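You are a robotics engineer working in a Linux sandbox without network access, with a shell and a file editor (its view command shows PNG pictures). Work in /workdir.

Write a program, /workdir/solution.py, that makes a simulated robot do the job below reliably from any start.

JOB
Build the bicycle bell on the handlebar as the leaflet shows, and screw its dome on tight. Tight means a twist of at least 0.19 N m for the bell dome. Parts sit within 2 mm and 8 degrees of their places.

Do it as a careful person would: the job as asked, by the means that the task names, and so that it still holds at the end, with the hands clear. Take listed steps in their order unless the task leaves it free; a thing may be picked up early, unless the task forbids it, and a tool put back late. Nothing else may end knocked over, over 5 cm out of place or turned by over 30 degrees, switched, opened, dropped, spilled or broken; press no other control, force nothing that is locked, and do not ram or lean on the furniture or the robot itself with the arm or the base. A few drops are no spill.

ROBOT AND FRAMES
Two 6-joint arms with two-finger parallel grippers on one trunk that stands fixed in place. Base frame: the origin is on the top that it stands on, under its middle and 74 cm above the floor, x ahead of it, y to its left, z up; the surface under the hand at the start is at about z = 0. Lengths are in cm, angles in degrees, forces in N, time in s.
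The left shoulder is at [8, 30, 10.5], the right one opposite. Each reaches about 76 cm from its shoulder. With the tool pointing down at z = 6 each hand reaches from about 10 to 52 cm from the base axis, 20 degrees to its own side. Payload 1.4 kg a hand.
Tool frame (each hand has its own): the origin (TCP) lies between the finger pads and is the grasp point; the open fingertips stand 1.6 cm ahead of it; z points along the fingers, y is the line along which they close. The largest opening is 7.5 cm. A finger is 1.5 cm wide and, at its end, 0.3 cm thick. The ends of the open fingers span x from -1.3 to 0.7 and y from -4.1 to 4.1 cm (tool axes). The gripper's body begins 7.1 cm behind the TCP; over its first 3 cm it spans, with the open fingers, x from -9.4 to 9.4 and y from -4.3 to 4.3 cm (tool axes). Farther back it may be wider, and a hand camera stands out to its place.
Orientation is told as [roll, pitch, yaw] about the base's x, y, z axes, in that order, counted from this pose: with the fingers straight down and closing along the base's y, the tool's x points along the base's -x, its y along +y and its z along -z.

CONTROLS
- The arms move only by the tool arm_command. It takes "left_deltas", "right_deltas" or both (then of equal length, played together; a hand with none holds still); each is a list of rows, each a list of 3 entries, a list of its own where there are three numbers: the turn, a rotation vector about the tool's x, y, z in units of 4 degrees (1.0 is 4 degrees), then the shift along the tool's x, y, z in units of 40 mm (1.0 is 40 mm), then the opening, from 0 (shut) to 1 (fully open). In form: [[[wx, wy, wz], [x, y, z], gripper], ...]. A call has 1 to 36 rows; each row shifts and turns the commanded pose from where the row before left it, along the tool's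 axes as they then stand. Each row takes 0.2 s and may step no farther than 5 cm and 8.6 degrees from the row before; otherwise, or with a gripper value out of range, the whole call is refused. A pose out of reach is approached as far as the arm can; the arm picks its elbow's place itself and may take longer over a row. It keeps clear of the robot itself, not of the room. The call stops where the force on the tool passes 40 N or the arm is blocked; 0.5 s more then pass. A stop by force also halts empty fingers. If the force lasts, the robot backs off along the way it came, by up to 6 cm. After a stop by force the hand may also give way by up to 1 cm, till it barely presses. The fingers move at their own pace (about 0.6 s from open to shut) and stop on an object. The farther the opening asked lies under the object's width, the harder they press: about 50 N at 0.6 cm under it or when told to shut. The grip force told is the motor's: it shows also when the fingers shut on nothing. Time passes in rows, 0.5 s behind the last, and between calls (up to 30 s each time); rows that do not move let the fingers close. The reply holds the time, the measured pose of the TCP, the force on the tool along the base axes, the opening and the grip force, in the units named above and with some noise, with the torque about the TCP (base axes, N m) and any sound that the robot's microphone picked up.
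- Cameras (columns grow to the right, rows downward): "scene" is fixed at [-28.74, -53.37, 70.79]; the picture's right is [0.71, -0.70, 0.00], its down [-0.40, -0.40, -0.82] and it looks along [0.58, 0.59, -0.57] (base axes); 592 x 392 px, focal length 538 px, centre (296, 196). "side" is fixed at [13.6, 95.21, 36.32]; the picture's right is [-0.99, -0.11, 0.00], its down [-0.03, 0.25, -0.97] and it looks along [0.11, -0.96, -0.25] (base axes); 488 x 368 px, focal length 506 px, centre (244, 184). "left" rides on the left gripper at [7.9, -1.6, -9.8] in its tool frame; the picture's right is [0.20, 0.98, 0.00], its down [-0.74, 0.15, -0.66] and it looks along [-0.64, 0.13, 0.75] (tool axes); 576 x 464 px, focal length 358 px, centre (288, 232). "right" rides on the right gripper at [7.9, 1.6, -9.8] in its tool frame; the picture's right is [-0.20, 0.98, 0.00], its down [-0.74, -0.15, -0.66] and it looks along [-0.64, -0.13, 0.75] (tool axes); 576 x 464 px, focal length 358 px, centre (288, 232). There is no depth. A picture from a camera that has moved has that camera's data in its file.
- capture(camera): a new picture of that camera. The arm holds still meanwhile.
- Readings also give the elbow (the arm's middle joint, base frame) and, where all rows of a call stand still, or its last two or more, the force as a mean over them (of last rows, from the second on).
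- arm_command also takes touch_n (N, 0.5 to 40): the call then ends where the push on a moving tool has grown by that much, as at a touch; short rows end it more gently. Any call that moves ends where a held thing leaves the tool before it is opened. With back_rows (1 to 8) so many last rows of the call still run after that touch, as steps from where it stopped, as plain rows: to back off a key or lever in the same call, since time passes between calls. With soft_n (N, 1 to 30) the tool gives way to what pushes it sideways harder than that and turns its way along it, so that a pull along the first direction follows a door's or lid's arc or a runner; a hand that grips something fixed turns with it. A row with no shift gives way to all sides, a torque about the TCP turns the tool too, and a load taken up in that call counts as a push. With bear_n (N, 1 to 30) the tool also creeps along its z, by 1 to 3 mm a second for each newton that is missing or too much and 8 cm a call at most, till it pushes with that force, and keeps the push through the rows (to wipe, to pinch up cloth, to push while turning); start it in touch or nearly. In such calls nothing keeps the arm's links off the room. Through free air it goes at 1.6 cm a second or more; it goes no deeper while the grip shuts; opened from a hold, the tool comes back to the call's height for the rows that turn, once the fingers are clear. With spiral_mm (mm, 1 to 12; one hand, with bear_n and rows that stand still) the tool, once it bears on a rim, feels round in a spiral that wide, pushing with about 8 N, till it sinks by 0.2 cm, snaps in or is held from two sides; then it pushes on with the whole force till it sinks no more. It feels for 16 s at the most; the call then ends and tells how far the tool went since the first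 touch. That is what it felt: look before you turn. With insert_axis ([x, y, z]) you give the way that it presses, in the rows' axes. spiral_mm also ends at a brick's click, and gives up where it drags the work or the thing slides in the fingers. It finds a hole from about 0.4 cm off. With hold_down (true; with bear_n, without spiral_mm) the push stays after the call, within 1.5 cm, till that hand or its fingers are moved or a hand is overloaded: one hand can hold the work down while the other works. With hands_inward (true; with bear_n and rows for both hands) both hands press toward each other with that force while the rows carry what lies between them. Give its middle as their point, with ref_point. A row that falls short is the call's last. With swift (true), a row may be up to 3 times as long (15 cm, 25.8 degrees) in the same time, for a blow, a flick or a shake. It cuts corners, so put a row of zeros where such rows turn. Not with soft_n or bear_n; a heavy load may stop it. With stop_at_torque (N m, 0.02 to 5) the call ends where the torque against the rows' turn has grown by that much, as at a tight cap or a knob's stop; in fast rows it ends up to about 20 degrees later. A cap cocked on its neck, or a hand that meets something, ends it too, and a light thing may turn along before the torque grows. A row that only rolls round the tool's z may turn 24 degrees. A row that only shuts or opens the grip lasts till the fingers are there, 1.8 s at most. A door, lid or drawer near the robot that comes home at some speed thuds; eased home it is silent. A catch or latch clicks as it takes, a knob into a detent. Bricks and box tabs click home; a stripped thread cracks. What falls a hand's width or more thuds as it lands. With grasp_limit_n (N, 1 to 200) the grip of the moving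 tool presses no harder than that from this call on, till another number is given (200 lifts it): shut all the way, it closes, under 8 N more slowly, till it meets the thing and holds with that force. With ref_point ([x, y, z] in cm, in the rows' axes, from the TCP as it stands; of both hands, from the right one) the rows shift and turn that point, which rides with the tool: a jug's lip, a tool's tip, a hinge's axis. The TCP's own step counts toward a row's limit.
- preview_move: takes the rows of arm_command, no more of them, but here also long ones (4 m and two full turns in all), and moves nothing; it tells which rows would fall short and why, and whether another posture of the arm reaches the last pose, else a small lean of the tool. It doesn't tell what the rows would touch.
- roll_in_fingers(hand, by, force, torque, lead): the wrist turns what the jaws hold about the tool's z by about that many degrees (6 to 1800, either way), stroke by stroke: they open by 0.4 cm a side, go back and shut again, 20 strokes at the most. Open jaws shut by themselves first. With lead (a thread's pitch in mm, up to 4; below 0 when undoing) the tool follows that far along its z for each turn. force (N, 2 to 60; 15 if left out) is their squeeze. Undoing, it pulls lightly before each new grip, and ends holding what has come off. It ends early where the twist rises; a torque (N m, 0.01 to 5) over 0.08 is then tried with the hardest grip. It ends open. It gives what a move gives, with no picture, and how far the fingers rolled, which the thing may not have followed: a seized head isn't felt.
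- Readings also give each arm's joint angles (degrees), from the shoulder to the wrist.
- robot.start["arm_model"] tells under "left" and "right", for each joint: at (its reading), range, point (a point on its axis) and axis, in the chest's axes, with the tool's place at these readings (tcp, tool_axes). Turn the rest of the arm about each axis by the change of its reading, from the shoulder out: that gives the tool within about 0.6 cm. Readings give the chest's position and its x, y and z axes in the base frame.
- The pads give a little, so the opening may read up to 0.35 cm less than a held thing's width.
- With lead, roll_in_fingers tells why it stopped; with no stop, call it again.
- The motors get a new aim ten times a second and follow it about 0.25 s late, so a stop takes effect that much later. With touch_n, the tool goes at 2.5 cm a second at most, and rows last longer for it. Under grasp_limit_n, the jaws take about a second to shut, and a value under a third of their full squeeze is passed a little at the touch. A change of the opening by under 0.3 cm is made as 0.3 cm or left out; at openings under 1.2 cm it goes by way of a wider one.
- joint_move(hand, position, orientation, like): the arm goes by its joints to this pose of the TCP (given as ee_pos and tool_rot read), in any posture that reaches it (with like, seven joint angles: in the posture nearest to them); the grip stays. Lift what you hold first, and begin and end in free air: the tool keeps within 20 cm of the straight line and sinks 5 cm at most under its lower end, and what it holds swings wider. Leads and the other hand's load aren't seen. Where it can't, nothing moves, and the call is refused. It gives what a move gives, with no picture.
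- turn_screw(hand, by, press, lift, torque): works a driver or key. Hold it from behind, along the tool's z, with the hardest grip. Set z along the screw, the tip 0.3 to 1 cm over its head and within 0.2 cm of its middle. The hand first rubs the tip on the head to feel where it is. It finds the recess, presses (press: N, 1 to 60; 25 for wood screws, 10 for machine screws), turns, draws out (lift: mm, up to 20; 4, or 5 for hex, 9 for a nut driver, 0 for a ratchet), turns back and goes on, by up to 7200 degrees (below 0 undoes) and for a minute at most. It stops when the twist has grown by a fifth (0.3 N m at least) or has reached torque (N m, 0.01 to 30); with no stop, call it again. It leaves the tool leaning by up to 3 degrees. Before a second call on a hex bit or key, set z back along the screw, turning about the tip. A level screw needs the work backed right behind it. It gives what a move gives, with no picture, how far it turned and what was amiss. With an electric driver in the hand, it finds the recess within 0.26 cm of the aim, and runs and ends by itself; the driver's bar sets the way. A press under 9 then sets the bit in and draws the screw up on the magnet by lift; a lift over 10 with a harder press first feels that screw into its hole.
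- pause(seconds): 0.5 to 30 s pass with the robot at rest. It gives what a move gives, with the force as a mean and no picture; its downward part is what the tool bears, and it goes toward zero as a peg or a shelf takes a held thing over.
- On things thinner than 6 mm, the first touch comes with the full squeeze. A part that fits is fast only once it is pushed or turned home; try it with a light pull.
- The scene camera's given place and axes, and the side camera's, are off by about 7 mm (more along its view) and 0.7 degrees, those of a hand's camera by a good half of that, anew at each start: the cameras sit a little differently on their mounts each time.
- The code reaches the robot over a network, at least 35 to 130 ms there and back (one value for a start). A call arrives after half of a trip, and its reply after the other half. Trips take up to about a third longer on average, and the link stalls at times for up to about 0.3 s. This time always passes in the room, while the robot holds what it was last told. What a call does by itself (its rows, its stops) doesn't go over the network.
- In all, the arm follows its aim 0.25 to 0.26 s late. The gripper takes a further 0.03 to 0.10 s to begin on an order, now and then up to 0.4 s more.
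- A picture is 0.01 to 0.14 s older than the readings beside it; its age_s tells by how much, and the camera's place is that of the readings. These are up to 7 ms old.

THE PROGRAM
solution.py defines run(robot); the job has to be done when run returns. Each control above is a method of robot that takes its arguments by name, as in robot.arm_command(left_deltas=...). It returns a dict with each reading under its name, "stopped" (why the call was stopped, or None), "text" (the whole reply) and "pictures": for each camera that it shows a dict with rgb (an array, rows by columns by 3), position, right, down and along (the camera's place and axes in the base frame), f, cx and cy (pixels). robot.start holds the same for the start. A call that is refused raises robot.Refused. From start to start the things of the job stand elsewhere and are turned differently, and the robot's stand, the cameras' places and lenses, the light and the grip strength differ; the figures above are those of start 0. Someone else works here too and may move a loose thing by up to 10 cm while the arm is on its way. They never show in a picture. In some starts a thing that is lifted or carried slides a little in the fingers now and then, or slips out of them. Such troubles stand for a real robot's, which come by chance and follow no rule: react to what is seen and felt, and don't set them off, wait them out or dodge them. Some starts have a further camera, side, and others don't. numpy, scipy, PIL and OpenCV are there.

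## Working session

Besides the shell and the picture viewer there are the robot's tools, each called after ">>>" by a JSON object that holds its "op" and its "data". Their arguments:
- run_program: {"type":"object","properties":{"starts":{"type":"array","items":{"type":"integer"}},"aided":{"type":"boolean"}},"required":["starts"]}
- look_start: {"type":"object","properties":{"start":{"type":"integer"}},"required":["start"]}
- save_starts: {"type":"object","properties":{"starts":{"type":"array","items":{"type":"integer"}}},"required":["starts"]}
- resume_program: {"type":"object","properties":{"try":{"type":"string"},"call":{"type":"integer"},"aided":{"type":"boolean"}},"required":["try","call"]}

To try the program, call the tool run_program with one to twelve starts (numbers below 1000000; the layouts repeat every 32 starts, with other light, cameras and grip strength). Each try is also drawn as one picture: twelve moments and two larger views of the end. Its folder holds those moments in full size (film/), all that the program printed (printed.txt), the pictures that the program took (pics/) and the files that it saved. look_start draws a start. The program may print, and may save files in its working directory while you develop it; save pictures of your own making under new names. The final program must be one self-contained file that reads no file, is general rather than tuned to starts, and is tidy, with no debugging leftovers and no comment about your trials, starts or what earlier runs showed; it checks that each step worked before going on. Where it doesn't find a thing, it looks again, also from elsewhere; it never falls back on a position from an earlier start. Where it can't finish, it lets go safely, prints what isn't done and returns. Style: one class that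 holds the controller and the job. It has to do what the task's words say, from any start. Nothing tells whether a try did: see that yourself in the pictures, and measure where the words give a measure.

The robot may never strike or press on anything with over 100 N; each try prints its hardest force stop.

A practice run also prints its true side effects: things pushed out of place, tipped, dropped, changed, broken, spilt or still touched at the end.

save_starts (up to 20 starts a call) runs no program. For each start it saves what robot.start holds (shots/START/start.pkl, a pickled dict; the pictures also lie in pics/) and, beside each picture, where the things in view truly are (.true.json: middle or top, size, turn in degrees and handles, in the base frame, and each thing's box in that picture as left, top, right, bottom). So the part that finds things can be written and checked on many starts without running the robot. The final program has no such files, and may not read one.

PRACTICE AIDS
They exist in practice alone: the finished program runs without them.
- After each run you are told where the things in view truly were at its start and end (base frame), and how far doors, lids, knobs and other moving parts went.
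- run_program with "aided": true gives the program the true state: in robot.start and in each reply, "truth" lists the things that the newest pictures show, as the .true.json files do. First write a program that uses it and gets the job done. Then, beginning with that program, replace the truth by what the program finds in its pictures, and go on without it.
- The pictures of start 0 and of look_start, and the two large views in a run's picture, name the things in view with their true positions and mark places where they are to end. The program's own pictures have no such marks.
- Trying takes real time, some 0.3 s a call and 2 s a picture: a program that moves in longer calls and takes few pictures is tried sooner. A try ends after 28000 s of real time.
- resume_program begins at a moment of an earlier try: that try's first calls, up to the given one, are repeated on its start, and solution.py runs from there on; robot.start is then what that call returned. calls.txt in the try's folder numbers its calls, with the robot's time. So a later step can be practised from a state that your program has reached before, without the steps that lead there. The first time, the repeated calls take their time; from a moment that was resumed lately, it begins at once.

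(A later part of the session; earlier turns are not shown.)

```bash
cd /workdir/dev; sed -n 421,820p p5_job.py
```

```text
        chosen = []
        for needed in ((1, 1), (1, 1), (1, 0), (0, 1)):
            ease = np.sqrt(free.clip(0)) - .15 * (needed @ np.array(strain)) - .005 * np.abs(spots[:, 1])
            chosen.append(spots[ease.argmax()])
            free = free * (norm(spots - chosen[-1], axis=1) > 4)
        return chosen

    def resting_place(self, hand):
        """A free spot for the held part, which lies upright there if the grasp allows."""
        arm, name = self.arms[hand], self.arms[hand].held.name
        spins = pose(np.outer(PARTS[name].alike, Z))
        lays = np.concatenate([lying(name, rest) @ spins for rest in LOOKS[name].rests])
        lay = lays[np.maximum(angle((lays @ inv(arm.held.T))[:, :3, 2], -Z), 38).argmin()]
        places = np.array([pose(Z * yaw, spot) @ lay for spot in self.free_spots(name) for yaw in range(0, 360, 15)])
        tools = places @ inv(arm.held.T)
        spare = np.minimum(inverse(arm, tools)[1], inverse(arm, shifted(tools, Z * HOVER))[1])
        room = self.room(hand, tools, arm.held.width + RELEASE, enough=1)
        return places[(np.minimum(spare, 12) + 20 * room + np.repeat((4, 4, 0, 0), len(places) // 4)).argmax()]

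    def plan(self, name):
        """The first leg of the easiest way to the seat.

        The part may be put down to be taken anew, or handed over in the air to be turned upright.
        Returns None if there is no way.
        """
        part = PARTS[name]
        stops = [self.places[name], self.places['bell'] @ part.seat]
        ratings = [self.rate(name, stops[:1], SLACK), self.rate(name, stops[1:], 0, RELEASE)]
        for detour in (False, True):
            if detour:
                stops += [pose(Z * yaw, spot) for spot in self.free_spots(name)
                          for yaw in range(0, LOOKS[name].yaws, 30)]
                ratings.append(self.rate(name, stops[2:], SLACK))
            effort, places = (np.concatenate(rated, 1) for rated in zip(*ratings))
            effort[:, 1, ~part.grasps.seats] = np.inf
            to_go = np.where(np.arange(len(stops)) == 1, 0, np.inf)
            for _ in range(3 * detour):
                to_go = np.minimum(to_go, 1 + (effort + (effort + to_go[:, None]).min(1, keepdims=True)).min((0, 2)))
            total = effort[:, :1] + effort + to_go[:, None]
            total[:, 0] = np.inf
            if total.min() < 2.5:
                break
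        for h, g in zip(*np.unravel_index(effort[:, 0].argsort(axis=None)[:40], effort[:, 0].shape)):
            if effort[h, 0, g] + 5 < total.min():
                handing = takeovers(name, part.grasps.tools[g], part.grasps.widths[g])[2]
                total[h, 0, g] = effort[h, 0, g] + 5 + np.sort(handing)[:5].mean()
        if total.min() > 25:
            self.say('no plan', total.min(), effort[:, 0].min())  # dbg
            return None
        h, stop, g = np.unravel_index(total.argmin(), total.shape)
        self.say('plan', name, HANDS[h], 'stop', stop, 'total', total.min(), 'efforts', effort[h, 0, g], effort[h, stop, g], 'pick', twist(places[h, 0, g] @ part.grasps.tools[g] @ inv(DOWN)), 'put', twist(places[h, stop, g] @ part.grasps.tools[g] @ inv(DOWN)), 'w', part.grasps.widths[g])  # dbg
        return NS(hand=HANDS[h], width=part.grasps.widths[g], grasp=part.grasps.tools[g], goal=places[h, stop, g],
                  taking=inv(stops[0]) @ places[h, 0, g] @ part.grasps.tools[g], hands_over=stop == 0, seats=stop == 1)

    def strokes_past(self, name):
        """Yields ways to push a part into the open: how easy each is, the hand, its path, and the part's shift.

        Other loose parts are better left alone, but may be pushed along.
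        """
        points = carry(self.places[name], SHAPES[name].points[::10])
        middle = np.r_[points[:, :2].mean(0), points[:, 2].min() + .3]
        turns = np.array([pose(Z * yaw) @ pose(Y * tilt) @ pose(X * roll) @ backed(DOWN, TIP) for yaw, tilt, roll in
                          product(range(0, 360, 30), range(-36, 37, 18), range(-60, 61, 20))])
        turns = shifted(turns, -Z * carry(turns, hull_points(0))[..., 2:].min(1))
        loose = [name, *(other for other in PARTS if other in self.places and not self.over_bell(self.places[other]))]
        fixed, open_spots = [(self.fixtures, np.eye(4)), *self.placed(*loose)], self.free_spots(name)
        for way, length in product(np.c_[arc(1, count=16), np.zeros(16)], (2, 4, 7)):
            swept, behind = points + Z * .3 + np.outer(range(length + 1), way)[:, None], ((middle - points) @ way).max()
            if clearance(swept, fixed).min() > -.1:
                start, end = (shifted(turns, middle + way * (far - behind)) for far in (-1.3, length))
                paths = np.array([backed(start, 7), backed(start, 3), start, (start + end) / 2, end, backed(end, 7)])
                for step in (2, 4, 3, 1, 0, 5):
                    paths = paths[:, hand_room(paths[step], 0, fixed + self.placed() * (step < 3), 1) > 0]
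                goal = middle + way * length
                roomy = (clearance(goal + np.outer((0, 4, 6), Z), self.placed(name), 5) / 2
                         - norm(goal - open_spots, axis=1).min() / 8)
                for hand in HANDS * (paths.size > 0):
                    spare = inverse(self.arms[hand], paths)[1].min(0)
                    ease = roomy + 3 * self.room(hand, paths, 0, name, enough=1.2).min(0) + np.minimum(spare / 6, 1)
                    ease -= angle(paths[0, :, :3, 2], -Z) / 40 + self.repeats(paths[2]) + 99 * (spare < 2)
                    yield ease.max(), hand, paths[:, ease.argmax()], way * length

    def meeting_efforts(self, giver, places, grasps):
        """How awkward it is to hand the held part over in these poses, to these grasps."""
        tools = {giver: places @ inv(self.arms[giver].held.T), partner(giver): places @ grasps}
        from_bell = norm(places[:, :2, 3] - self.places['bell'][:2, 3], axis=1)
        effort = places[:, 2, 3] / 8 + 2 * ramp(from_bell, 9, 3)
        for hand, T in tools.items():
            effort[(T[:, 2, 2] > .2) | (angle(T[:, :3, 2], places[:, :3, 3] - self.arms[hand].foot) > 110)] = np.inf
        for (hand, T), back in product(tools.items(), (0, APART)):
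            free = effort < 1e4
            effort[free] += np.exp((6 - inverse(self.arms[hand], backed(T[free], back))[1]) / 6)
        for (hand, T), back in product(tools.items(), (0, APART)):
            free = effort < 1e4
            room = hand_room(backed(T[free], back), 4, [(self.fixtures, np.eye(4)), *self.placed()])
            effort[free] += np.exp(np.minimum((1.5 - room) / .5, 20))
        return effort

    def meeting(self, giver):
        """Where the other hand can take the held part over: its pose in the air, the grasp and the width."""
        held, dice = self.arms[giver].held, np.random.default_rng(0)
        grasps, widths, handing = takeovers(held.name, inv(held.T), held.width)
        giving, points = [(finger_shape(held.width), inv(held.T))], SHAPES[held.name].points[::20]
        handing += [3 * hidden(giving, eye[:3, 3], points, 0).mean() for eye in grasps @ self.arms[partner(giver)].mount]
        k = dice.choice(np.flatnonzero(handing < handing.min() + .7), 20000)
        places = pose(Rotation.from_quat(dice.normal(size=(len(k), 4))).as_rotvec(degrees=True),
                      dice.uniform((14, -20, 5), (42, 20, 24), (len(k), 3)))
        for spread in (3, 2, 1, 0):
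            effort = handing[k] + self.meeting_efforts(giver, places, grasps[k])
            best = np.repeat(effort.argsort()[:20], 40)
            k, places = k[best], nudged(places[best], spread * dice.normal(0, (5, 5, 5, 1, 1, 1), (len(best), 6)))
        self.say('meeting', effort.min(), handing[k[0]], places[0, :3, 3], *[(T[:3, 2].round(1), T[:3, 0].round(1)) for T in (places[0] @ inv(held.T), places[0] @ grasps[k[0]])], widths[k[0]])  # dbg
        if effort.min() > 100:
            raise Trouble(f'the {held.name} cannot be handed over')
        return places[0], grasps[k[0]], widths[k[0]]

    # -- handling

    def correct(self, pic, seen, known):
        """Takes the difference between where a thing is seen and where it is for the hand's error in this posture."""
        arm = self.arms[pic.hand]
        arm.drift = known @ inv(seen) @ arm.drift
        self.repose(pic)

    def anchor(self, name, pic, spread):
        """Corrects the hand's place by the bell or the board, if the picture shows enough of it for so great a change."""
        held, known = self.arms[pic.hand].held, self.places[name]
        screens = self.placed('bell', 'board', 'leaflet') + ([(SHAPES[held.name], pic.tool @ held.T)] if held else [])
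        found = max((fit(SHAPES[name], known, pic, spread, reaches, screens)
                     for reaches in (WIDE, (24, 18, 13) + WIDE)), key=lambda found: found.match)
        self.say('anchor', name, found.match, found.share, gap(found.T, known))  # dbg
        if found.match > LOOKS[name].match * np.clip(norm((found.T - known)[:3, 3]), .35, 1) and found.share > .15:
            self.correct(pic, found.T, known)
            return True

    def check_hold(self, pic):
        """Measures how the part sits in the fingers, and tells whether it is to be seen there.

        How deep it sits is known better by touch than by a picture.
        """
        held, axes = self.arms[pic.hand].held, pic.tool[:3, :3]
        body, before, screens = in_hand(SHAPES[held.name]), pic.tool @ held.T, self.placed('leaflet', 'board')
        is_dome, loose = held.name == 'dome', [3, 8, 5, .3, .04, .015]
        tight = [.1, .3, .1, .1, .03, .01] if is_dome else [.5, 1, 2, .1, .03, .01]
        found = measure(body, pic, before, tight, loose, screens, axes)
        if is_dome:  # it is held deep enough to slide down without falling
            slid = max((measure(body, pic, shifted(before, -Z * drop), tight, loose, screens, axes)
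                        for drop in (.2, .4, .6, .8)), key=lambda found: found.match)
            found = slid if slid.match > found.match + .12 else found
        self.say('hold', held.name, found.note[:2], gap(inv(pic.tool) @ found.T, held.T), self.robot.true(held.name, found.T, pic))  # dbg
        if found.match < .6 * LOOKS[held.name].match:
            tip = carry(pic.tool, Z * TIP)
            starts = [pose(axis * turn, tip) @ shifted(before, -tip)
                      for axis in (axes[:, 1], before[:3, 2]) for turn in range(-48, 49, 12)]
            moved = max((fit(body, slide(body, T, pic, 20, screens)[1], pic, [3, 10, 10, .5, .05, .04], WIDE[2:],
                             screens, T, axes) for T in starts), key=lambda found: found.match)
            self.say('moved?', moved.match, gap(inv(pic.tool) @ moved.T, held.T))  # dbg
            found = moved if moved.match > found.match + .12 else found
        self.robot.show(pic, [(held.name, found.T), ('bell', self.places['bell'])], 'hold')  # dbg
        held.T = inv(pic.tool) @ found.T
        return found.match > .4 * LOOKS[held.name].match

    def shove(self, name):
        """Pushes a part along the table with the shut fingers, out of a place where it can't be taken."""
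        ease, hand, path, shift = max(self.strokes_past(name), key=lambda stroke: stroke[0], default=(-np.inf,) * 4)
        self.say('shove', name, ease, hand, shift, twist(path[2] @ inv(DOWN)) if ease > -99 else '')  # dbg
        if ease > -8:
            self.tried.append(path[2])
            self.arms[hand].opening = 0
            self.go(hand, path[0])
            self.follow(hand, through(path[:3], .8))
            path = shifted(path, Z * (self.lower(hand, path[2], .9) + .15))
            self.places[name] = shifted(self.places[name], shift)
            self.follow(hand, through(path[2:], .6))

    def close_in(self, name):
        """Brings an open hand over a part, following it if it isn't where it was. Returns the leg of its way."""
        for _ in range(6):
            leg, before = self.plan(name), self.places[name]
            if not leg:
                self.shove(name)
                raise Trouble(f'there is no way to take hold of the {name}')
            self.tried.append(before @ leg.taking)
            self.arms[leg.hand].opening = opening = min(leg.width + SLACK, WIDEST)
            self.go(leg.hand, drawn(before @ leg.taking, HOVER))
            pic = self.look(leg.hand)
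            for fixed in sorted({'board', 'bell'} & set(self.places), reverse=True):
                if clearance(before[None, :3, 3], [(SHAPES[fixed], self.places[fixed])], 6) < 6:
                    self.anchor(fixed, pic, [.05, .05, .7, .5, .5, .1])
            found = measure(SHAPES[name], pic, before, [1, 1, 10, 1, 1, .1], [8, 8, 10, 1, 1, .4],
                            self.placed(name, 'board'))
            self.say('hover', name, found.note, found.share, gap(found.T, before))  # dbg
            self.robot.show(pic, [(name, found.T)], 'hover')  # dbg
            others = [rest for rest in LOOKS[name].rests if angle(lying(name, rest)[2, :3], found.T[2, :3]) > 20]
            if self.spot(name, pic, others if found.match > .8 * LOOKS[name].match else None, merit(found) + .03):
                continue
            if found.match < .6 * LOOKS[name].match:
                raise Trouble(f'the {name} is no longer where it was')
            self.places[name] = place = self.grounded(name, found.T)
            self.correct(pic, pose(shift=found.T[:3, 3]), pose(shift=place[:3, 3]))
            room, planned = self.room(leg.hand, np.array([place, before]) @ leg.taking, opening, name)
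            miss = gap(place, before)
            if norm(miss[:3]) < 10 and norm(miss[3:]) < 1.5 and room > min(planned, 0) - .1:
                return leg
        raise Trouble(f'the {name} could not be measured')

    def feel_height(self, hand, tool):
        """Learns the hand's true height by touching the nearest flat and free spot with the open fingertips.

        A large error is believed only when a touch at another spot bears it out.
        """
        arm, width, errors = self.arms[hand], self.width(hand), []
        lowest, hover = min(carry(tool, hull_points(width)), key=lambda point: point[2]), drawn(tool, HOVER)
        asides = np.mgrid[-5:5.1:.5, -5:5.1:.5, 0:1].reshape(3, -1).T
        shifts = np.concatenate([asides + Z * (level - lowest[2]) for level in (0, BOARD_TOP)])
        ground = [(self.fixtures, np.eye(4)), *self.placed('bell', 'leaflet', *PARTS)]
        shifts = shifts[(clearance((lowest + shifts - Z * .5)[:, None], ground) < -.45) & (shifts[:, 2] > -2.5)
                        & (inverse(arm, shifted(hover, shifts * [1, 1, 0]))[1] > 2)
                        & (self.room(hand, shifted(tool, shifts + Z * .5), width, enough=1.2) > .2)]
        while len(shifts) and len(errors) < 3:
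            shift = min(shifts, key=norm)
            way = [hover, shifted(hover, shift * [1, 1, 0]), drawn(shifted(tool, shift), RISE)]
            is_free = self.room(hand, through(way, .5), width, enough=1.2).min() > .2
            shifts = shifts[norm(shifts - shift, axis=1) > 2.5 * is_free]
            if is_free:
                self.follow(hand, through(way, .7))
                error = -self.lower(hand, shifted(tool, shift), .9)
                self.say('touch', shift, error, 'drift', twist(arm.drift))  # dbg
                is_right = abs(error) < .4 or abs(error) < .8 and any(abs(error - other) < .15 for other in errors)
                arm.drift = shifted(arm.drift, Z * error * is_right)
                if norm(shift[:2]) or not is_right:
                    self.follow(hand, through([self.tool(hand), *way[::-1]], .8))
                if is_right:
                    return
                errors.append(error)
        self.say('no touch')  # dbg

    def pinch(self, hand, width):
        """Shuts the fingers, and tells whether they have met something of this width."""
        self.grip(hand, max(width - .9, 0))
        self.say('grip', self.width(hand), self.reading[hand + '_finger_force'])  # dbg
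        return abs(self.width(hand) + .15 - width) < .3

    def take(self, name, leg):
        """Comes down round a part and shuts the fingers on it."""
        hand, tool = leg.hand, self.places[name] @ leg.taking
        self.move(hand, shifted(tool, Z * .6))
        if norm(gap(tool, self.tool(hand))[3:5]) > .6:
            raise Trouble(f'the hand does not get to the {name}')
        if self.lower(hand, tool) > .3:
            raise Trouble(f'a finger has come down on something by the {name}')
        if not self.pinch(hand, leg.width):
            raise Trouble(f'the fingers missed the {name}')
        off = twist(inv(self.tool(hand)) @ tool) * [0, 1, 0, 1, 0, 1]
        self.say('off', off)  # dbg
        self.arms[hand].held = NS(name=name, width=self.width(hand), T=pose(off[:3], off[3:]) @ inv(leg.grasp))
        del self.places[name]

    def pick(self, name):
        """Takes a part up, and returns the leg of its way that the grasp is meant for."""
        leg = self.close_in(name)
        hand, before = leg.hand, self.places[name]
        self.feel_height(hand, before @ leg.taking)
        self.move(hand, drawn(before @ leg.taking, 1.3), .5)
        pic = self.look(hand)
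        found = measure(in_hand(SHAPES[name]), pic, before, [.5, .5, 5, .5, .5, .01], [8, 8, 5, .5, .5, .02],
                        self.placed(name, 'board'))
        self.say('close', name, found.note[:2], found.share, gap(found.T, before))  # dbg
        self.robot.show(pic, [(name, found.T)], 'close'); self.say('true', self.robot.true(name, found.T, pic))  # dbg
        if found.match < .7 * LOOKS[name].match:
            raise Trouble(f'the {name} is not between the fingers')
        self.places[name] = found.T
        self.take(name, leg)
        self.draw_back(hand)
        return leg

    def over_bell(self, T):
        return norm((T - self.places['bell'])[:2, 3]) < 5 and T[2, 3] > TABLE_TO_FLOOR - 1

    def find_again(self, name):
        """Looks for a missing part, first where it was last known to be. At worst, the best glimpse is followed up."""
        bell, self.glimpses = self.places['bell'], []
        if not self.over_bell(self.last_known[name]):
            self.find([name], .02 + self.near(self.last_known[name], 7))
        if name not in self.places:
            self.places[name] = bell @ PARTS[name].seat
            try:
                is_found = any(self.inspect(name, pic) or self.spot(name, pic) or self.spot_astray(name, pic)
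                               for pic in self.views_of(name))
            except Trouble:
                is_found = False
            if not is_found:
                del self.places[name]
                self.find([name], .02 + self.near(bell, 7))
        if name not in self.places:
            if max(map(merit, self.glimpses), default=0) < .6 * LOOKS[name].match:
                raise Failure(f'the {name} is nowhere to be seen')
            self.places[name] = self.grounded(name, max(self.glimpses, key=merit).T)
            self.say('glimpse', name, max(map(merit, self.glimpses)), twist(self.places[name]))  # dbg

    def let_go(self, hand):
        """Opens the fingers as far as there is room for, so that they don't drag the part along, and draws back."""
        arm, tool = self.arms[hand], self.tool(hand)
        openings = self.width(hand) + .15 + np.linspace(3 * RELEASE, RELEASE, 5)
        room = np.array([self.room(hand, tool, opening, enough=1) for opening in openings])
        self.places[arm.held.name], arm.held = tool @ arm.held.T, None
        self.grip(hand, openings[np.argmax(room > min(room[-1], .15) - .01)])
        self.say('release', arm.opening - openings[-1], room)  # dbg
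        self.draw_back(hand)

    def put_down(self, hand, place):
        """Lays the held part at this place on the table."""
        held = self.arms[hand].held
        goal = place @ inv(held.T)
        self.go(hand, shifted(goal, Z * HOVER))
        self.check_hold(self.look(hand))
        if self.can_hold(hand, place):
            goal = place @ inv(held.T)
        goal = shifted(goal, -Z * carry(goal @ held.T, SHAPES[held.name].corners)[:, 2].min())
        self.move(hand, shifted(goal, Z * .8))
        self.lower(hand, goal, 1.)
        self.let_go(hand)
        self.places[held.name] = self.grounded(held.name, self.places[held.name])

    def view_partner(self, hand):
        """Corrects the hand's place by a picture of the other hand and of the part that it holds."""
        pic, other = self.look(hand), partner(hand)
        held, tool = self.arms[other].held, self.tool(other)
        body, fingers = in_hand(SHAPES[held.name]), finger_shape(self.width(other), inv(held.T))
        both, place = shape(body, fingers), tool @ held.T
        starts = [place, slide(both, place, pic, 36)[1], slide(body, place, pic, 36, [(fingers, place)])[1]]
        found = max((fit(both, T, pic, [1, 1, 1, .4, .4, .4], reaches, (), place)
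                     for T in starts for reaches in (NARROW, WIDE)), key=lambda found: found.match)
        self.say('partner', found.match, found.share, gap(found.T, place))  # dbg
        if found.match > .25:
            self.correct(pic, found.T, place)
        found = measure(body, pic, place, [1, 1, 1, .05, .05, .05], [3, 3, 3, .2, .2, .2], [(fingers, place)])
        self.say('offered', found.note[:2], found.share, gap(found.T, place))  # dbg
        self.robot.show(pic, [(held.name, found.T), (fingers, place)], 'offered')  # dbg
        if found.match > .7 * LOOKS[held.name].match:
            self.correct(pic, found.T, place)

    def hand_over(self, giver):
        """Passes the held part to the other hand, which lays it down upright."""
        taker, held = partner(giver), self.arms[giver].held
        self.check_hold(self.look(giver))
        place, grasp, width = self.meeting(giver)
        self.go(giver, place @ inv(held.T))
        self.check_hold(self.look(giver))
        place = self.tool(giver) @ held.T
        self.arms[taker].opening = min(width + SLACK, WIDEST)
        self.travel(taker, backed(place @ grasp, APART))
        for back in (HOVER, 1.8):
            self.settle(taker, backed(place @ grasp, back), .1, 2)
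            self.view_partner(taker)
        self.robot.snapshot(self)  # dbg
        for back in (0, -.3):
            self.settle(taker, backed(place @ grasp, back), .1, 3)
            self.robot.capture(camera=taker)  # dbg
            if self.pinch(taker, width):
                break
            self.grip(taker, width + SLACK)
        else:
            raise Trouble(f'the other hand missed the {held.name}')
        taken = NS(name=held.name, width=self.width(taker), T=inv(self.tool(taker)) @ self.tool(giver) @ held.T)
        self.arms[taker].held, self.arms[giver].held = taken, None
        self.grip(giver, held.width + .15 + RELEASE)
        self.move(giver, backed(self.tool(giver), APART), .7)
        if not self.holds(taker):
            raise Trouble(f'the {held.name} fell as it was handed over')
        self.put_down(taker, self.resting_place(taker))

    def miss(self, hand, goal):
        """The step that takes the held part to a pose on the bell, in the bell's frame."""
        return gap(goal, inv(self.places['bell']) @ self.tool(hand) @ self.arms[hand].held.T)

    def view_bell(self, hand):
        """Corrects the hand's place by a picture of the bell, and the hold on a part with it."""
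        pic, held = self.look(hand), self.arms[hand].held
        hides_depth = held and held.name == 'dome' and -self.miss(hand, np.eye(4))[5] < POST_TOP - .3
        if not self.anchor('bell', pic, [.1, .1, .5, .3, .3, .005] if hides_depth else ADRIFT):
            raise Trouble('the base of the bell is not to be seen')
        if held and not self.check_hold(pic):
            raise Trouble(f'the {held.name} is not to be seen in the fingers')
        return pic

    def line_up(self, hand, seat, height, within):
        """Brings the held part over its seat by sight, its underside at this height over the bell's floor."""
        held, over = self.arms[hand].held, shifted(seat, Z * (height - seat[2, 3]))
        for _ in range(4):
            if not self.can_hold(hand, self.places['bell'] @ seat):
                raise Trouble(f'the {held.name} has turned too far in the fingers')
            self.settle(hand, self.places['bell'] @ over @ inv(held.T), within * .7)
            self.view_bell(hand)
            miss = self.miss(hand, over)
            self.say('line up', height, miss)  # dbg
            if norm(miss[3:5]) < within and norm(miss[:3]) < 2:
                return
        if norm(miss[3:5]) > within + .25 or norm(miss[:3]) > 5:
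            raise Trouble(f'the {held.name} could not be lined up')
```

```bash
cd /workdir/dev; sed -n 821,1180p p5_job.py
```

```text
    def on_pin(self, hand, seat):
        """Tells whether the held part has gone onto its pin.

        If it stands on the pin's top instead, its height there tells how far off its distance from the camera is.
        """
        pic, held = self.view_bell(hand), self.arms[hand].held
        miss, length = self.miss(hand, seat), PARTS[held.name].entry - seat[2, 3]
        sunk = length + miss[5]
        self.say('home?', miss)  # dbg
        if sunk > min(length / 2, .42):
            return miss[5] < .4 and norm(miss[3:5]) < .35
        ray = (pic.tool @ held.T - pic.T)[:3, 3]
        held.T = inv(pic.tool) @ shifted(pic.tool @ held.T, ray * np.clip(sunk, -.5, .5) / ray[2])
        return False

    def come_over(self, hand, seat):
        """Brings the held part down beside the post, till it is just over its pin."""
        held, bell = self.arms[hand].held, self.places['bell']
        wide = shifted(seat, .4 * unit(seat[:3, 3] * [1, 1, 0]))
        self.go(hand, bell @ shifted(wide, Z * HOVER) @ inv(held.T))
        self.line_up(hand, wide, POST_TOP + .6, .2)
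        self.move(hand, bell @ shifted(wide, Z * (PARTS[held.name].entry + .6 - seat[2, 3])) @ inv(held.T), .5)

    def come_down(self, hand, seat):
        """Lines the held part up with its pin and lowers it till it bears. Returns its height over the seat."""
        held = self.arms[hand].held
        self.line_up(hand, seat, PARTS[held.name].entry + .45, .07)
        self.robot.snapshot(self)  # dbg
        return self.lower(hand, self.places['bell'] @ seat @ inv(held.T), .5)

    def inspect(self, name, pic, *absent):
        """Measures how a part sits on its pin. Returns its turn and its height from the seat, or None if unseen."""
        part, screens = PARTS[name], self.placed(name, *absent)
        if name == 'dome' and any(self.inspect(under, pic, name) for under in ('bridge', 'striker')):
            return None
        seats = self.places['bell'] @ part.seat @ pose(np.outer(part.alike, Z))
        seat = seats[norm(gap(seats, self.places[name])[:, :3], axis=1).argmin()]
        yaws = range(-80, 81, 20) if name in TURNING else (0,)
        starts = [shifted(seat, Z * height) @ pose(Z * yaw)
                  for height in np.arange(0, part.entry - part.seat[2, 3], .4) for yaw in yaws]
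        found = max((fit(in_hand(SHAPES[name]), T, pic, [2, 2, 10, .02, .02, .15], WIDE[1:], screens) for T in starts),
                    key=lambda found: found.match * min(found.share, .2))
        off = gap(found.T, seat)
        self.say('inspect', name, found.match, found.share, off)  # dbg
        self.robot.show(pic, [(name, found.T), ('bell', self.places['bell'])], 'seated')  # dbg
        if found.match > part.match and found.share > .15 and norm(off[3:5]) < .2:
            self.places[name] = nudged(seat, off * [0, 0, name in TURNING, 0, 0, off[5] > .15])
            return NS(seat=seat, turn=off[2] * (name in TURNING), height=off[5])

    def views_of(self, name):
        """Yields pictures of a part on the bell: from where the hand is, then from the places that show it best."""
        pic, place, views = self.look(self.active), self.places[name], []
        if self.anchor('bell', pic, ADRIFT):
            yield pic
        for hand, arm in self.arms.items():
            tools = pose(np.outer(range(0, 360, 30), Z), place[:3, 3] * [1, 1, 0] + Z * 14) @ DOWN
            for tool in tools[(inverse(arm, tools)[1] > 3) & (self.room(hand, tools, WIDEST) > 1)]:
                arm.lens.T = tool @ arm.mount
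                share = edges(SHAPES[name], place, arm.lens, [(OPEN_HAND, tool), *self.placed(name)]).share
                views.append(NS(hand=hand, tool=tool, share=share))
        for _ in range(3):
            view = max(views, key=lambda view: view.share / (1 + self.repeats(view.tool)))
            self.tried.append(view.tool)
            self.arms[view.hand].opening = WIDEST
            self.go(view.hand, view.tool)
            yield self.view_bell(view.hand)

    def take_seated(self, name, hand, taking, width):
        """Takes hold of a part that is on its pin."""
        tool = self.places[name] @ taking
        self.tried.append(tool)
        self.doubt_parts()
        self.arms[hand].opening = width + NEAR
        self.go(hand, drawn(tool, HOVER))
        for distance in (HOVER, 1.5):
            self.settle(hand, drawn(tool, distance), .08)
            self.view_bell(hand)
        self.take(name, NS(hand=hand, taking=taking, grasp=taking, width=width))

    def grasp_seated(self, name, goal):
        """Takes hold of a part on its pin in such a way that it can be moved to the goal. Returns the hand."""
        part, here = PARTS[name], self.places[name]
        effort = np.array([self.efforts(hand, name, np.array([here, goal]), (0, NEAR)).max(0) for hand in HANDS])
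        h, spin, g = np.unravel_index((effort + 1.5 * ~part.grasps.seats).argmin(), effort.shape)
        self.say('grasp seated', name, HANDS[h], effort.min(), part.grasps.widths[g])  # dbg
        if effort.min() > 30:
            raise Trouble(f'there is no room to take hold of the {name}')
        self.take_seated(name, HANDS[h], pose(Z * part.alike[spin]) @ part.grasps.tools[g], part.grasps.widths[g])
        return HANDS[h]

    def reseat(self, name, seat, anew):
        """Turns a part that is on its pin to its place and lets it down, or else puts it on anew."""
        here = self.places[name]
        hand = self.grasp_seated(name, seat)
        if anew:
            self.move(hand, shifted(self.tool(hand), Z * HOVER), .7)
            return self.fit_on(hand, seat)
        held, level = self.arms[hand].held, shifted(seat, Z * (here - seat)[2, 3])
        try:
            self.follow(hand, between(here, level, 1., 3.) @ inv(held.T))
            self.lower(hand, seat @ inv(held.T))
        finally:
            self.let_go(hand)

    def set_right(self, name):
        """Makes sure that a part sits down on its seat and points the right way."""
        was_high, is_topmost = False, name == self.assembled()[-1]
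        for _ in range(5):
            found = next(filter(None, (self.inspect(name, pic) for pic in self.views_of(name))), None)
            if not found:
                raise Trouble(f'the {name} is not on its pin')
            is_high = found.height > .17 and is_topmost
            if abs(found.turn) < (3.5 if is_topmost else 4.5) and not is_high:
                return
            self.reseat(name, found.seat, is_high and was_high)
            was_high = is_high and not was_high
        raise Trouble(f'the {name} does not stay in its place')

    def fit_on(self, hand, place):
        """Puts the held part on its pin and leaves it there."""
        held, seat = self.arms[hand].held, inv(self.places['bell']) @ place
        self.doubt_parts()
        self.come_over(hand, seat)
        for aside in (0, 0, .1, -.1, 0, .17, -.17):  # along the tool's x, of which its camera tells least
            self.come_down(hand, shifted(seat, aside * (seat @ inv(held.T))[:3, 0] * [1, 1, 0]))
            if self.on_pin(hand, seat):
                return self.let_go(hand)
            rise = self.miss(hand, seat)[5] + PARTS[held.name].entry + .75 - seat[2, 3]
            self.move(hand, shifted(self.tool(hand), Z * rise), .5)
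        raise Trouble(f'the {held.name} would not go on')

    # -- screwing

    def stroke(self, hand):
        """The hand's poses on the dome, clockwise, over the longest arc that it can turn."""
        arm, dome = self.arms[hand], PARTS['dome']
        tools = self.places['bell'] @ pose(np.outer(range(360, -360, -7), Z)) @ dome.seat @ dome.grasps.tools[0]
        spare = np.minimum(inverse(arm, tools)[1], inverse(arm, shifted(tools, Z * HOVER))[1])
        free = (spare > 4) & (self.room(hand, tools, 2 * DOME_RADIUS + NEAR, *PARTS) > 0)
        return max(np.split(tools, np.flatnonzero(~free)), key=len)[1:]

    def round_post(self, hand, turns):
        """The tool's poses when it is turned clockwise about the post by these angles."""
        bell = self.places['bell']
        return bell @ pose(np.outer(turns, -Z)) @ inv(bell) @ self.tool(hand)

    def is_fast(self, hand):
        """Tries with a light pull whether the held part is fast."""
        low, pulled = self.tool(hand)[2, 3], 0
        for _ in range(14):
            self.move(hand, shifted(self.tool(hand), Z * .25))
            if self.tool(hand)[2, 3] > low + .4:
                return False
            pulled += .25 * (self.reading[hand + '_force'][2] < 0)
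            if self.reading[hand + '_force'][2] < -5:
                break
        self.say('fast', pulled, self.tool(hand)[2, 3] - low, self.reading[hand + '_force'][2])  # dbg
        self.move(hand, shifted(self.tool(hand), -Z * pulled))
        return True

    def start_thread(self, hand, stroke):
        """Turns the dome a little while pressing it on the post, and makes sure that the thread has taken."""
        self.stay(hand, 2, bear_n=7)
        self.follow(hand, self.round_post(hand, 7 * np.arange(1, min(len(stroke), 15))), bear_n=7, stop_at_torque=.3)
        self.say('start', self.miss(hand, PARTS['dome'].seat)[3:], self.reading[hand + '_force'], self.reading[hand + '_wrist_torque'])  # dbg
        if not self.is_fast(hand):
            raise Trouble('the thread of the dome has not taken')

    def along(self, hand, stroke):
        """How far along the stroke the hand is."""
        return norm(gap(stroke, self.tool(hand))[:, :3], axis=1).argmin()

    def grip_anew(self, hand, stroke):
        """Opens the fingers, turns back high over the lever's thumb pad, and grips the dome again."""
        self.grip(hand, 2 * DOME_RADIUS + NEAR)
        back = shifted(stroke[self.along(hand, stroke)::-1], Z * 1.2)
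        self.follow(hand, np.r_[between(self.tool(hand), back[0], .5), back])
        self.settle(hand, stroke[0], .1, 3)
        self.say('regrip', gap(stroke[0], self.tool(hand)))  # dbg
        self.grip(hand, 0, grasp_limit_n=25)
        if abs(self.width(hand) + .15 - 2 * DOME_RADIUS) > .4:
            raise Trouble('the fingers missed the dome')

    def tighten(self, hand):
        """Turns on in small steps till the twist is well over what is asked."""
        twists = [0]
        while len(twists) < 30 and np.mean(twists[-2:]) < 2 * TIGHT:
            self.follow(hand, self.round_post(hand, [1.5] * 4))
            twists.append(self.reading[hand + '_wrist_torque'][2])
        self.say('twists', np.array(twists))  # dbg
        return np.mean(twists[-2:]) >= 2 * TIGHT

    def set_dome_on(self, hand):
        """Sets the held dome on the post, and starts its thread."""
        stroke = self.stroke(hand)
        seat = inv(self.places['bell']) @ stroke[0] @ inv(PARTS['dome'].grasps.tools[0])
        self.doubt_parts()
        self.come_over(hand, seat)
        if self.come_down(hand, seat) > .6:
            raise Trouble('the dome rests on something')
        self.start_thread(hand, stroke)

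    def retake_dome(self):
        """Takes hold of the dome on the post, and makes sure that its thread has taken. Returns the hand."""
        hand = max(HANDS, key=lambda hand: len(self.stroke(hand)))
        stroke = self.stroke(hand)
        self.take_seated('dome', hand, inv(self.places['dome']) @ stroke[0], 2 * DOME_RADIUS)
        self.start_thread(hand, stroke)
        return hand

    def screw_tight(self, hand):
        """Screws the started dome down, stroke by stroke, and leaves it."""
        self.arms[hand].held, self.places['dome'] = None, self.places['bell'] @ PARTS['dome'].seat
        self.robot.snapshot(self)  # dbg
        stroke = self.stroke(hand)
        turned = 7 * self.along(hand, stroke)
        while turned < 6 * 360:
            self.grip_anew(hand, stroke)
            stopped = self.follow(hand, stroke[1:], stop_at_torque=.18)
            turned += 7 * max(self.along(hand, stroke), 10)
            self.say('stroke', turned, self.reading[hand + '_force'], self.reading[hand + '_wrist_torque'])  # dbg
            if stopped:
                self.grip_anew(hand, stroke)
                if self.tighten(hand):
                    self.checked = set(PARTS) - {'lever'}
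                    self.grip(hand, 2 * DOME_RADIUS + NEAR)
                    return self.draw_back(hand)
        raise Trouble('the dome does not get tight')

    # -- the job

    def is_on_pin(self, name):
        if name not in self.places:
            return False
        off = gap(self.places[name], self.places['bell'] @ PARTS[name].seat)
        return norm(off[3:5]) < .2 and abs(off[5]) < PARTS[name].entry and self.places[name][2, 2] > .95

    def assembled(self):
        """The parts that are on their pins, up to the first one that isn't."""
        return list(takewhile(self.is_on_pin, PARTS))

    def doubt_parts(self):
        """Has the parts on the bell checked again, as far as a tight dome doesn't shut them in."""
        self.checked -= {'lever'} if 'dome' in self.checked else set(PARTS)

    def check(self, name):
        if name != 'dome':
            self.set_right(name)
            self.checked |= {name, 'gear'} if name == 'bridge' else {name}  # the bridge keeps the gear on its pin
        else:
            self.screw_tight(self.retake_dome())

    def take_off(self, name):
        """Lays a part on the table that lies astray on the bell, or is in the way of an earlier one."""
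        if 'dome' in self.checked:
            raise Failure('the lever is not to be seen in its place under the dome')
        self.doubt_parts()
        if self.is_on_pin(name):
            hand = self.grasp_seated(name, self.places[name])
            self.move(hand, shifted(self.tool(hand), Z * HOVER), .7)
        else:
            hand = self.pick(name).hand
        self.put_down(hand, self.resting_place(hand))

    def advance(self, name):
        """Takes a part one leg nearer to its seat."""
        leg = self.pick(name)
        if leg.hands_over:
            self.hand_over(leg.hand)
        elif not leg.seats:
            self.put_down(leg.hand, leg.goal)
        elif name != 'dome':
            self.fit_on(leg.hand, leg.goal)
        else:
            self.set_dome_on(leg.hand)
            self.screw_tight(leg.hand)

    def proceed(self):
        """Does what is due next, and tells whether the job is done."""
        self.robot.snapshot(self)  # dbg
        for name in PARTS:
            if name not in self.places:
                self.find_again(name)
        on = self.assembled()
        missing = list(PARTS)[len(on):]
        due = ([(self.take_off, name) for name in missing[::-1] if self.over_bell(self.places[name])]
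               + [(self.check, name) for name in on[::-1] if name not in self.checked]
               + [(self.advance, name) for name in missing])
        for step, name in due[:1]:
            self.say('==', step.__name__, name)  # dbg
            try:
                step(name)
            except Trouble:
                self.last_known[name] = self.places.pop(name, self.tool(self.active))
                self.doubt_parts()
                raise
        return not due

    def free_hands(self):
        """Draws the hands out of the work, and lays down what one of them still holds."""
        for hand, arm in sorted(self.arms.items(), key=lambda item: bool(item[1].held)):
            is_stuck = self.reading[hand + '_force'][2] < -12
            if is_stuck or not self.holds(hand):
                arm.held = None
            if not arm.parked:
                if not arm.held:
                    self.grip(hand, self.width(hand) + .15 + RELEASE)
                if self.arms[partner(hand)].held:
                    self.move(hand, backed(self.tool(hand), HOVER), .7)
                elif self.tool(hand)[2, 3] < 12:
                    self.draw_back(hand)
            if arm.held:
                self.put_down(hand, self.resting_place(hand))

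    def persist(self, step, tries):
        """Repeats a step till it tells that it is through. A trouble costs three tries, and the hands are freed."""
        trouble = None
        while tries > 0:
            try:
                if trouble:
                    self.free_hands()
                if step():
                    return
                trouble, tries = None, tries - 1
            except Trouble as caught:
                self.say('TROUBLE', caught)  # dbg
                trouble, tries = caught, tries - 3
        raise Failure(trouble or 'the parts do not stay in their places')

    def withdraw(self):
        self.free_hands()
        for hand in sorted(HANDS, key=lambda hand: hand != self.active):
            self.park(hand)
        return True

    def build(self):
        try:
            if not self.places:  # dbg
                for hand in HANDS:  # dedent
                    self.move(hand, shifted(self.tool(hand), [-10, 0, 3]), 3)  # dedent
                self.persist(self.survey, 9)  # dedent
            self.persist(self.proceed, 100)
        except (Failure, Trouble) as failure:
            undone = [f'{"check" if name in self.assembled() else "fit"} the {name}'
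                      for name in PARTS if name not in self.checked]
            print(f'Stopped: {failure}. Still to do: {", ".join(undone)}.')
        try:
            self.persist(self.withdraw, 9)
        except Failure as failure:
            print(f'The hands are not clear: {failure}.')


def run(robot):
    robot = __import__('logged').Logged(robot, globals())  # dbg
    try:  # dbg
        BellBuilder(robot).build()  # dedent
    finally: robot.save()  # dbg
```

```bash
cd /workdir/dev; cat ed.py; echo ------; cat h1.py; echo ------; cat g7.py; echo ------; cat g8.py; echo ------; cat g9.py; echo -----; cat logged.py; ls ../runs | tail -30
```

```text
"""edit helpers: meth(name,text) replaces/adds a method in p5, sub(file,old,new)"""
import re,glob
def path(k): return glob.glob(f'/workdir/dev/p{k}_*.py')[0]
def sub(k,old,new,count=1):
    s=open(path(k)).read();assert old in s,('missing',old);open(path(k),'w').write(s.replace(old,new) if count==0 else s.replace(old,new,count))
def span(s,name,ind):
    m=re.search(rf'^{ind}def {name}\(',s,re.M)
    if not m: return None
    n=re.search(rf'\n\n+(?={ind}(def |# -- )|\S)',s[m.start():])
    return m.start(),m.start()+(n.start() if n else len(s)-m.start())
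def meth(text,after=None,k=5):
    text=text.strip('\n');ind=text[:len(text)-len(text.lstrip())];name=re.search(r'def (\w+)',text).group(1)
    s=open(path(k)).read();sp=span(s,name,ind)
    if sp: s=s[:sp[0]]+text+s[sp[1]:]
    else: e=span(s,after,ind)[1];s=s[:e]+('\n\n' if ind else '\n\n\n')+text+s[e:]
    open(path(k),'w').write(s)
def drop(name,k=5,ind='    '):
    s=open(path(k)).read();a,b=span(s,name,ind);open(path(k),'w').write(s[:a].rstrip('\n')+s[b:])
------
# free-depth scatter of holds in logged runs
from lib import *
import os
def replay(run):
    st,C=pickle.load(open(f'/workdir/runs/{run}/calls.pkl','rb'))
    return st,C
def builder(run,n):
    b=object.__new__(BellBuilder);vars(b).update(pickle.load(open(f'/workdir/runs/{run}/state{n}.pkl','rb')));return b
def states(run): return sorted(int(f.split('state')[-1][:-4]) for f in glob.glob(f'/workdir/runs/{run}/state*.pkl'))
def pic_at(b,C,n):
    _,kw,o=C[n-1];h=kw['camera'];k=n-1
    while C[k][0] in('capture','preview_move'): k-=1
    b.reading=C[k][2];b.robot=NS(capture=lambda camera:o,show=lambda *a:None,say=lambda *a:None);p=b.look(h);p.rgb=o['pictures'][h]['rgb'];return p
_b=builder
def builder(run,n):
    b=_b(run,n)
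    for k,v in dict(tried=[],glimpses=[],last_known=np.eye(4)).items(): vars(b).setdefault(k,v)
    b.say=lambda *a:print('   ',*[np.round(x,2) if isinstance(x,(float,np.floating,np.ndarray)) else x for x in a])
    return b
------
from h1 import *
import sys
for run in sorted(glob.glob('/workdir/runs/037_*')):
    run=run.split('/')[-1];b=builder(run,states(run)[0])
    print(run,twist(b.places['bell'])[2:5].round(2))
    for h in HANDS:
        print('  ',h,b.arms[h].offsets.round(1),[(s.name[:2],round(float(s.merit),2),round(float(norm(gap(b.places[s.name],b.correction(h,s.q)@s.T)[3:])),1)) for s in b.sightings if s.hand==h])
------
from h1 import *
run='037_start266';st,C=replay(run);b=builder(run,28)
caps=[i+1 for i,c in enumerate(C[:28]) if c[0]=='capture'];print(caps)
for h in HANDS:
    m0=arm_model(st,h).mount;print(h,twist(inv(m0)@b.arms[h].mount).round(2))
for n in caps[1:6]+caps[7:12]+[296,300]:
    p=pic_at(b,C,n);out=[]
    for blob in blobs(p,'bell')[:2]:
        f=search('bell',p,blob,UPRIGHT,0,[3,3,10,3,3,2]);out.append((round(blob.area),round(f.match,2),round(f.share,2),gap(f.T,b.places['bell']).round(1)))
    print(n,p.hand,round(edges(SHAPES['bell'],b.places['bell'],p).share,2),out)
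------
from h1 import *
for run in sorted(glob.glob('/workdir/runs/037_*')+glob.glob('/workdir/runs/036_start1[24]*')):
    run=run.split('/')[-1]
    if not states(run) or run.endswith('277'): continue
    st,C=replay(run);b=builder(run,states(run)[0])
    caps=[i+1 for i,c in enumerate(C[:30]) if c[0]=='capture'];res={h:[] for h in HANDS};med={h:[] for h in HANDS}
    for n in caps:
        p=pic_at(b,C,n);rgb=p.rgb.astype(float);m=np.median(rgb.reshape(-1,3),0);med[p.hand].append(m/m.mean())
        pts=carry(b.places['bell'],np.array([(x,8.55+y,-6.45) for x in(-2.4,-1,0,1,2.4) for y in(-3,-2.5,2.5,3)]+[(x,8.55+y,-.62) for x in(-.5,0,.5) for y in(-1,0,1)]))
        px=project(p,pts);k=framed(p,px)&~hidden([*p.screens,(SHAPES['bell'],b.places['bell'])],p.T[:3,3],pts+Z*.35,.3)
        if k.sum()>4:
            c=rgb[px[k,1].astype(int),px[k,0].astype(int)];res[p.hand].append(np.median((c[:,2]-c[:,:2].max(1))/(c.mean(1)+10)))
    for h in HANDS: print(run[-3:],h[0],'mount',twist(inv(arm_model(st,h).mount)@b.arms[h].mount).round(2)[3:],'median',np.median(med[h],0).round(2),'blue',np.round(res[h],2))
-----
import pickle,time,cv2,numpy as np
from types import SimpleNamespace as NS
from mont import mont
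from geo import overlay
class Logged:
    """dev wrapper: keeps every capture with the reading before it"""
    def __init__(s,r,G=None): s.r=r;s.start=r.start;s.last=r.start;s.log=[];s.Refused=r.Refused;s.tag='';s.truth=None;s.n=0;s.G=G;s.ims=[];s.calls=[]
    def __getattr__(s,name):
        def call(**kw):
            out=getattr(s.r,name)(**kw);s.n+=1
            s.calls.append((name,kw,{k:v for k,v in out.items()}))
            if name=='capture':
                s.truth=out.get('truth');s.rgb=out['pictures'][kw['camera']]['rgb']
            elif name!='preview_move':
                s.last=out;notes=[l for l in out['text'].split('\n') if l.split(':')[0] not in out and l.strip()]
                if notes or out['stopped']: s.say(f'   [{s.n} {name}]','STOP' if 'torque grew' not in str(out['stopped']) else '',out['stopped'],notes)
            return out
        return call
    def say(s,*a):
        print(*a,file=open('log.txt','a'))
        if a[1] in ('TROUBLE','STOP'): print(*a)
    def show(s,pic,things,label):
        G=s.G;placed=[(G['SHAPES'][n] if isinstance(n,str) else n,T) for n,T in things];pts=[]
        for i,(m,T) in enumerate(placed):
            pts.append((G['edges'](m,T,pic,placed[:i]+placed[i+1:],stride=3).pixels,(0,255,0) if i==0 else (255,0,255)))
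        c=G['carry'](things[0][1],placed[0][0].corners).mean(0)
        im=overlay(NS(rgb=((s.rgb/255.)**.7*255).astype(np.uint8)),pts,300,centre=G['project'](pic,c),r=3.8*pic.f/np.linalg.norm(c-pic.T[:3,3]))
        cv2.putText(im,f'{s.n} {label} {things[0][0]}',(3,14),0,.5,(0,255,255));s.ims.append(im)
    def snapshot(s,b): pickle.dump({k:v for k,v in vars(b).items() if k not in('robot','come_over')},open(f'state{s.n}.pkl','wb'))
    def save(s):
        pickle.dump((s.start,s.calls),open('calls.pkl','wb'))
        for k in range(0,len(s.ims),24): mont(s.ims[k:k+24],6,f'show{k//24}.png')

def resumed(robot,G,path):
    r=Logged(robot,G);r.n=int(path.split('state')[-1][:-4]);b=object.__new__(G['BellBuilder']);vars(b).update(pickle.load(open(path,'rb')));b.robot=r
    return b
def _true(s,name,T,pic):
    """aided: (true middle - estimated middle) and the free-depth fit's change of height"""
    G=s.G
    if not s.truth: return ''
    t=[t for t in s.truth if t['name']==dict(lever='thumb lever',dome='bell dome').get(name,name)]
    if not t: return 'unseen'
    t=t[0];c=G['carry'](T,G['SHAPES'][name].corners)
    f=G['fit'](G['in_hand'](G['SHAPES'][name]),T,pic,[3,8,5,1,.3,1],(5,4,3,2,1.5,1.5,1.5),[],None,pic.tool[:3,:3])
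    return f"TRUE dz {(np.mean(t['foot_top_z'])+t['centre'][2])/2-(c[:,2].min()+c[:,2].max())/2:.2f} free {f.T[2,3]-T[2,3]:.2f} tilt {t['tilt']}"
Logged.true=_true
034_start118
034_start123
034_start77
034_start80
034_start83
034_start84
035_start205
035_start211
035_start226
035_start227
035_start228
035_start229
036_start110
036_start118
036_start123
036_start129
036_start134
036_start140
037_start256
037_start263
037_start264
037_start265
037_start266
037_start267
037_start271
037_start272
037_start274
037_start276
037_start277
037_start279
```

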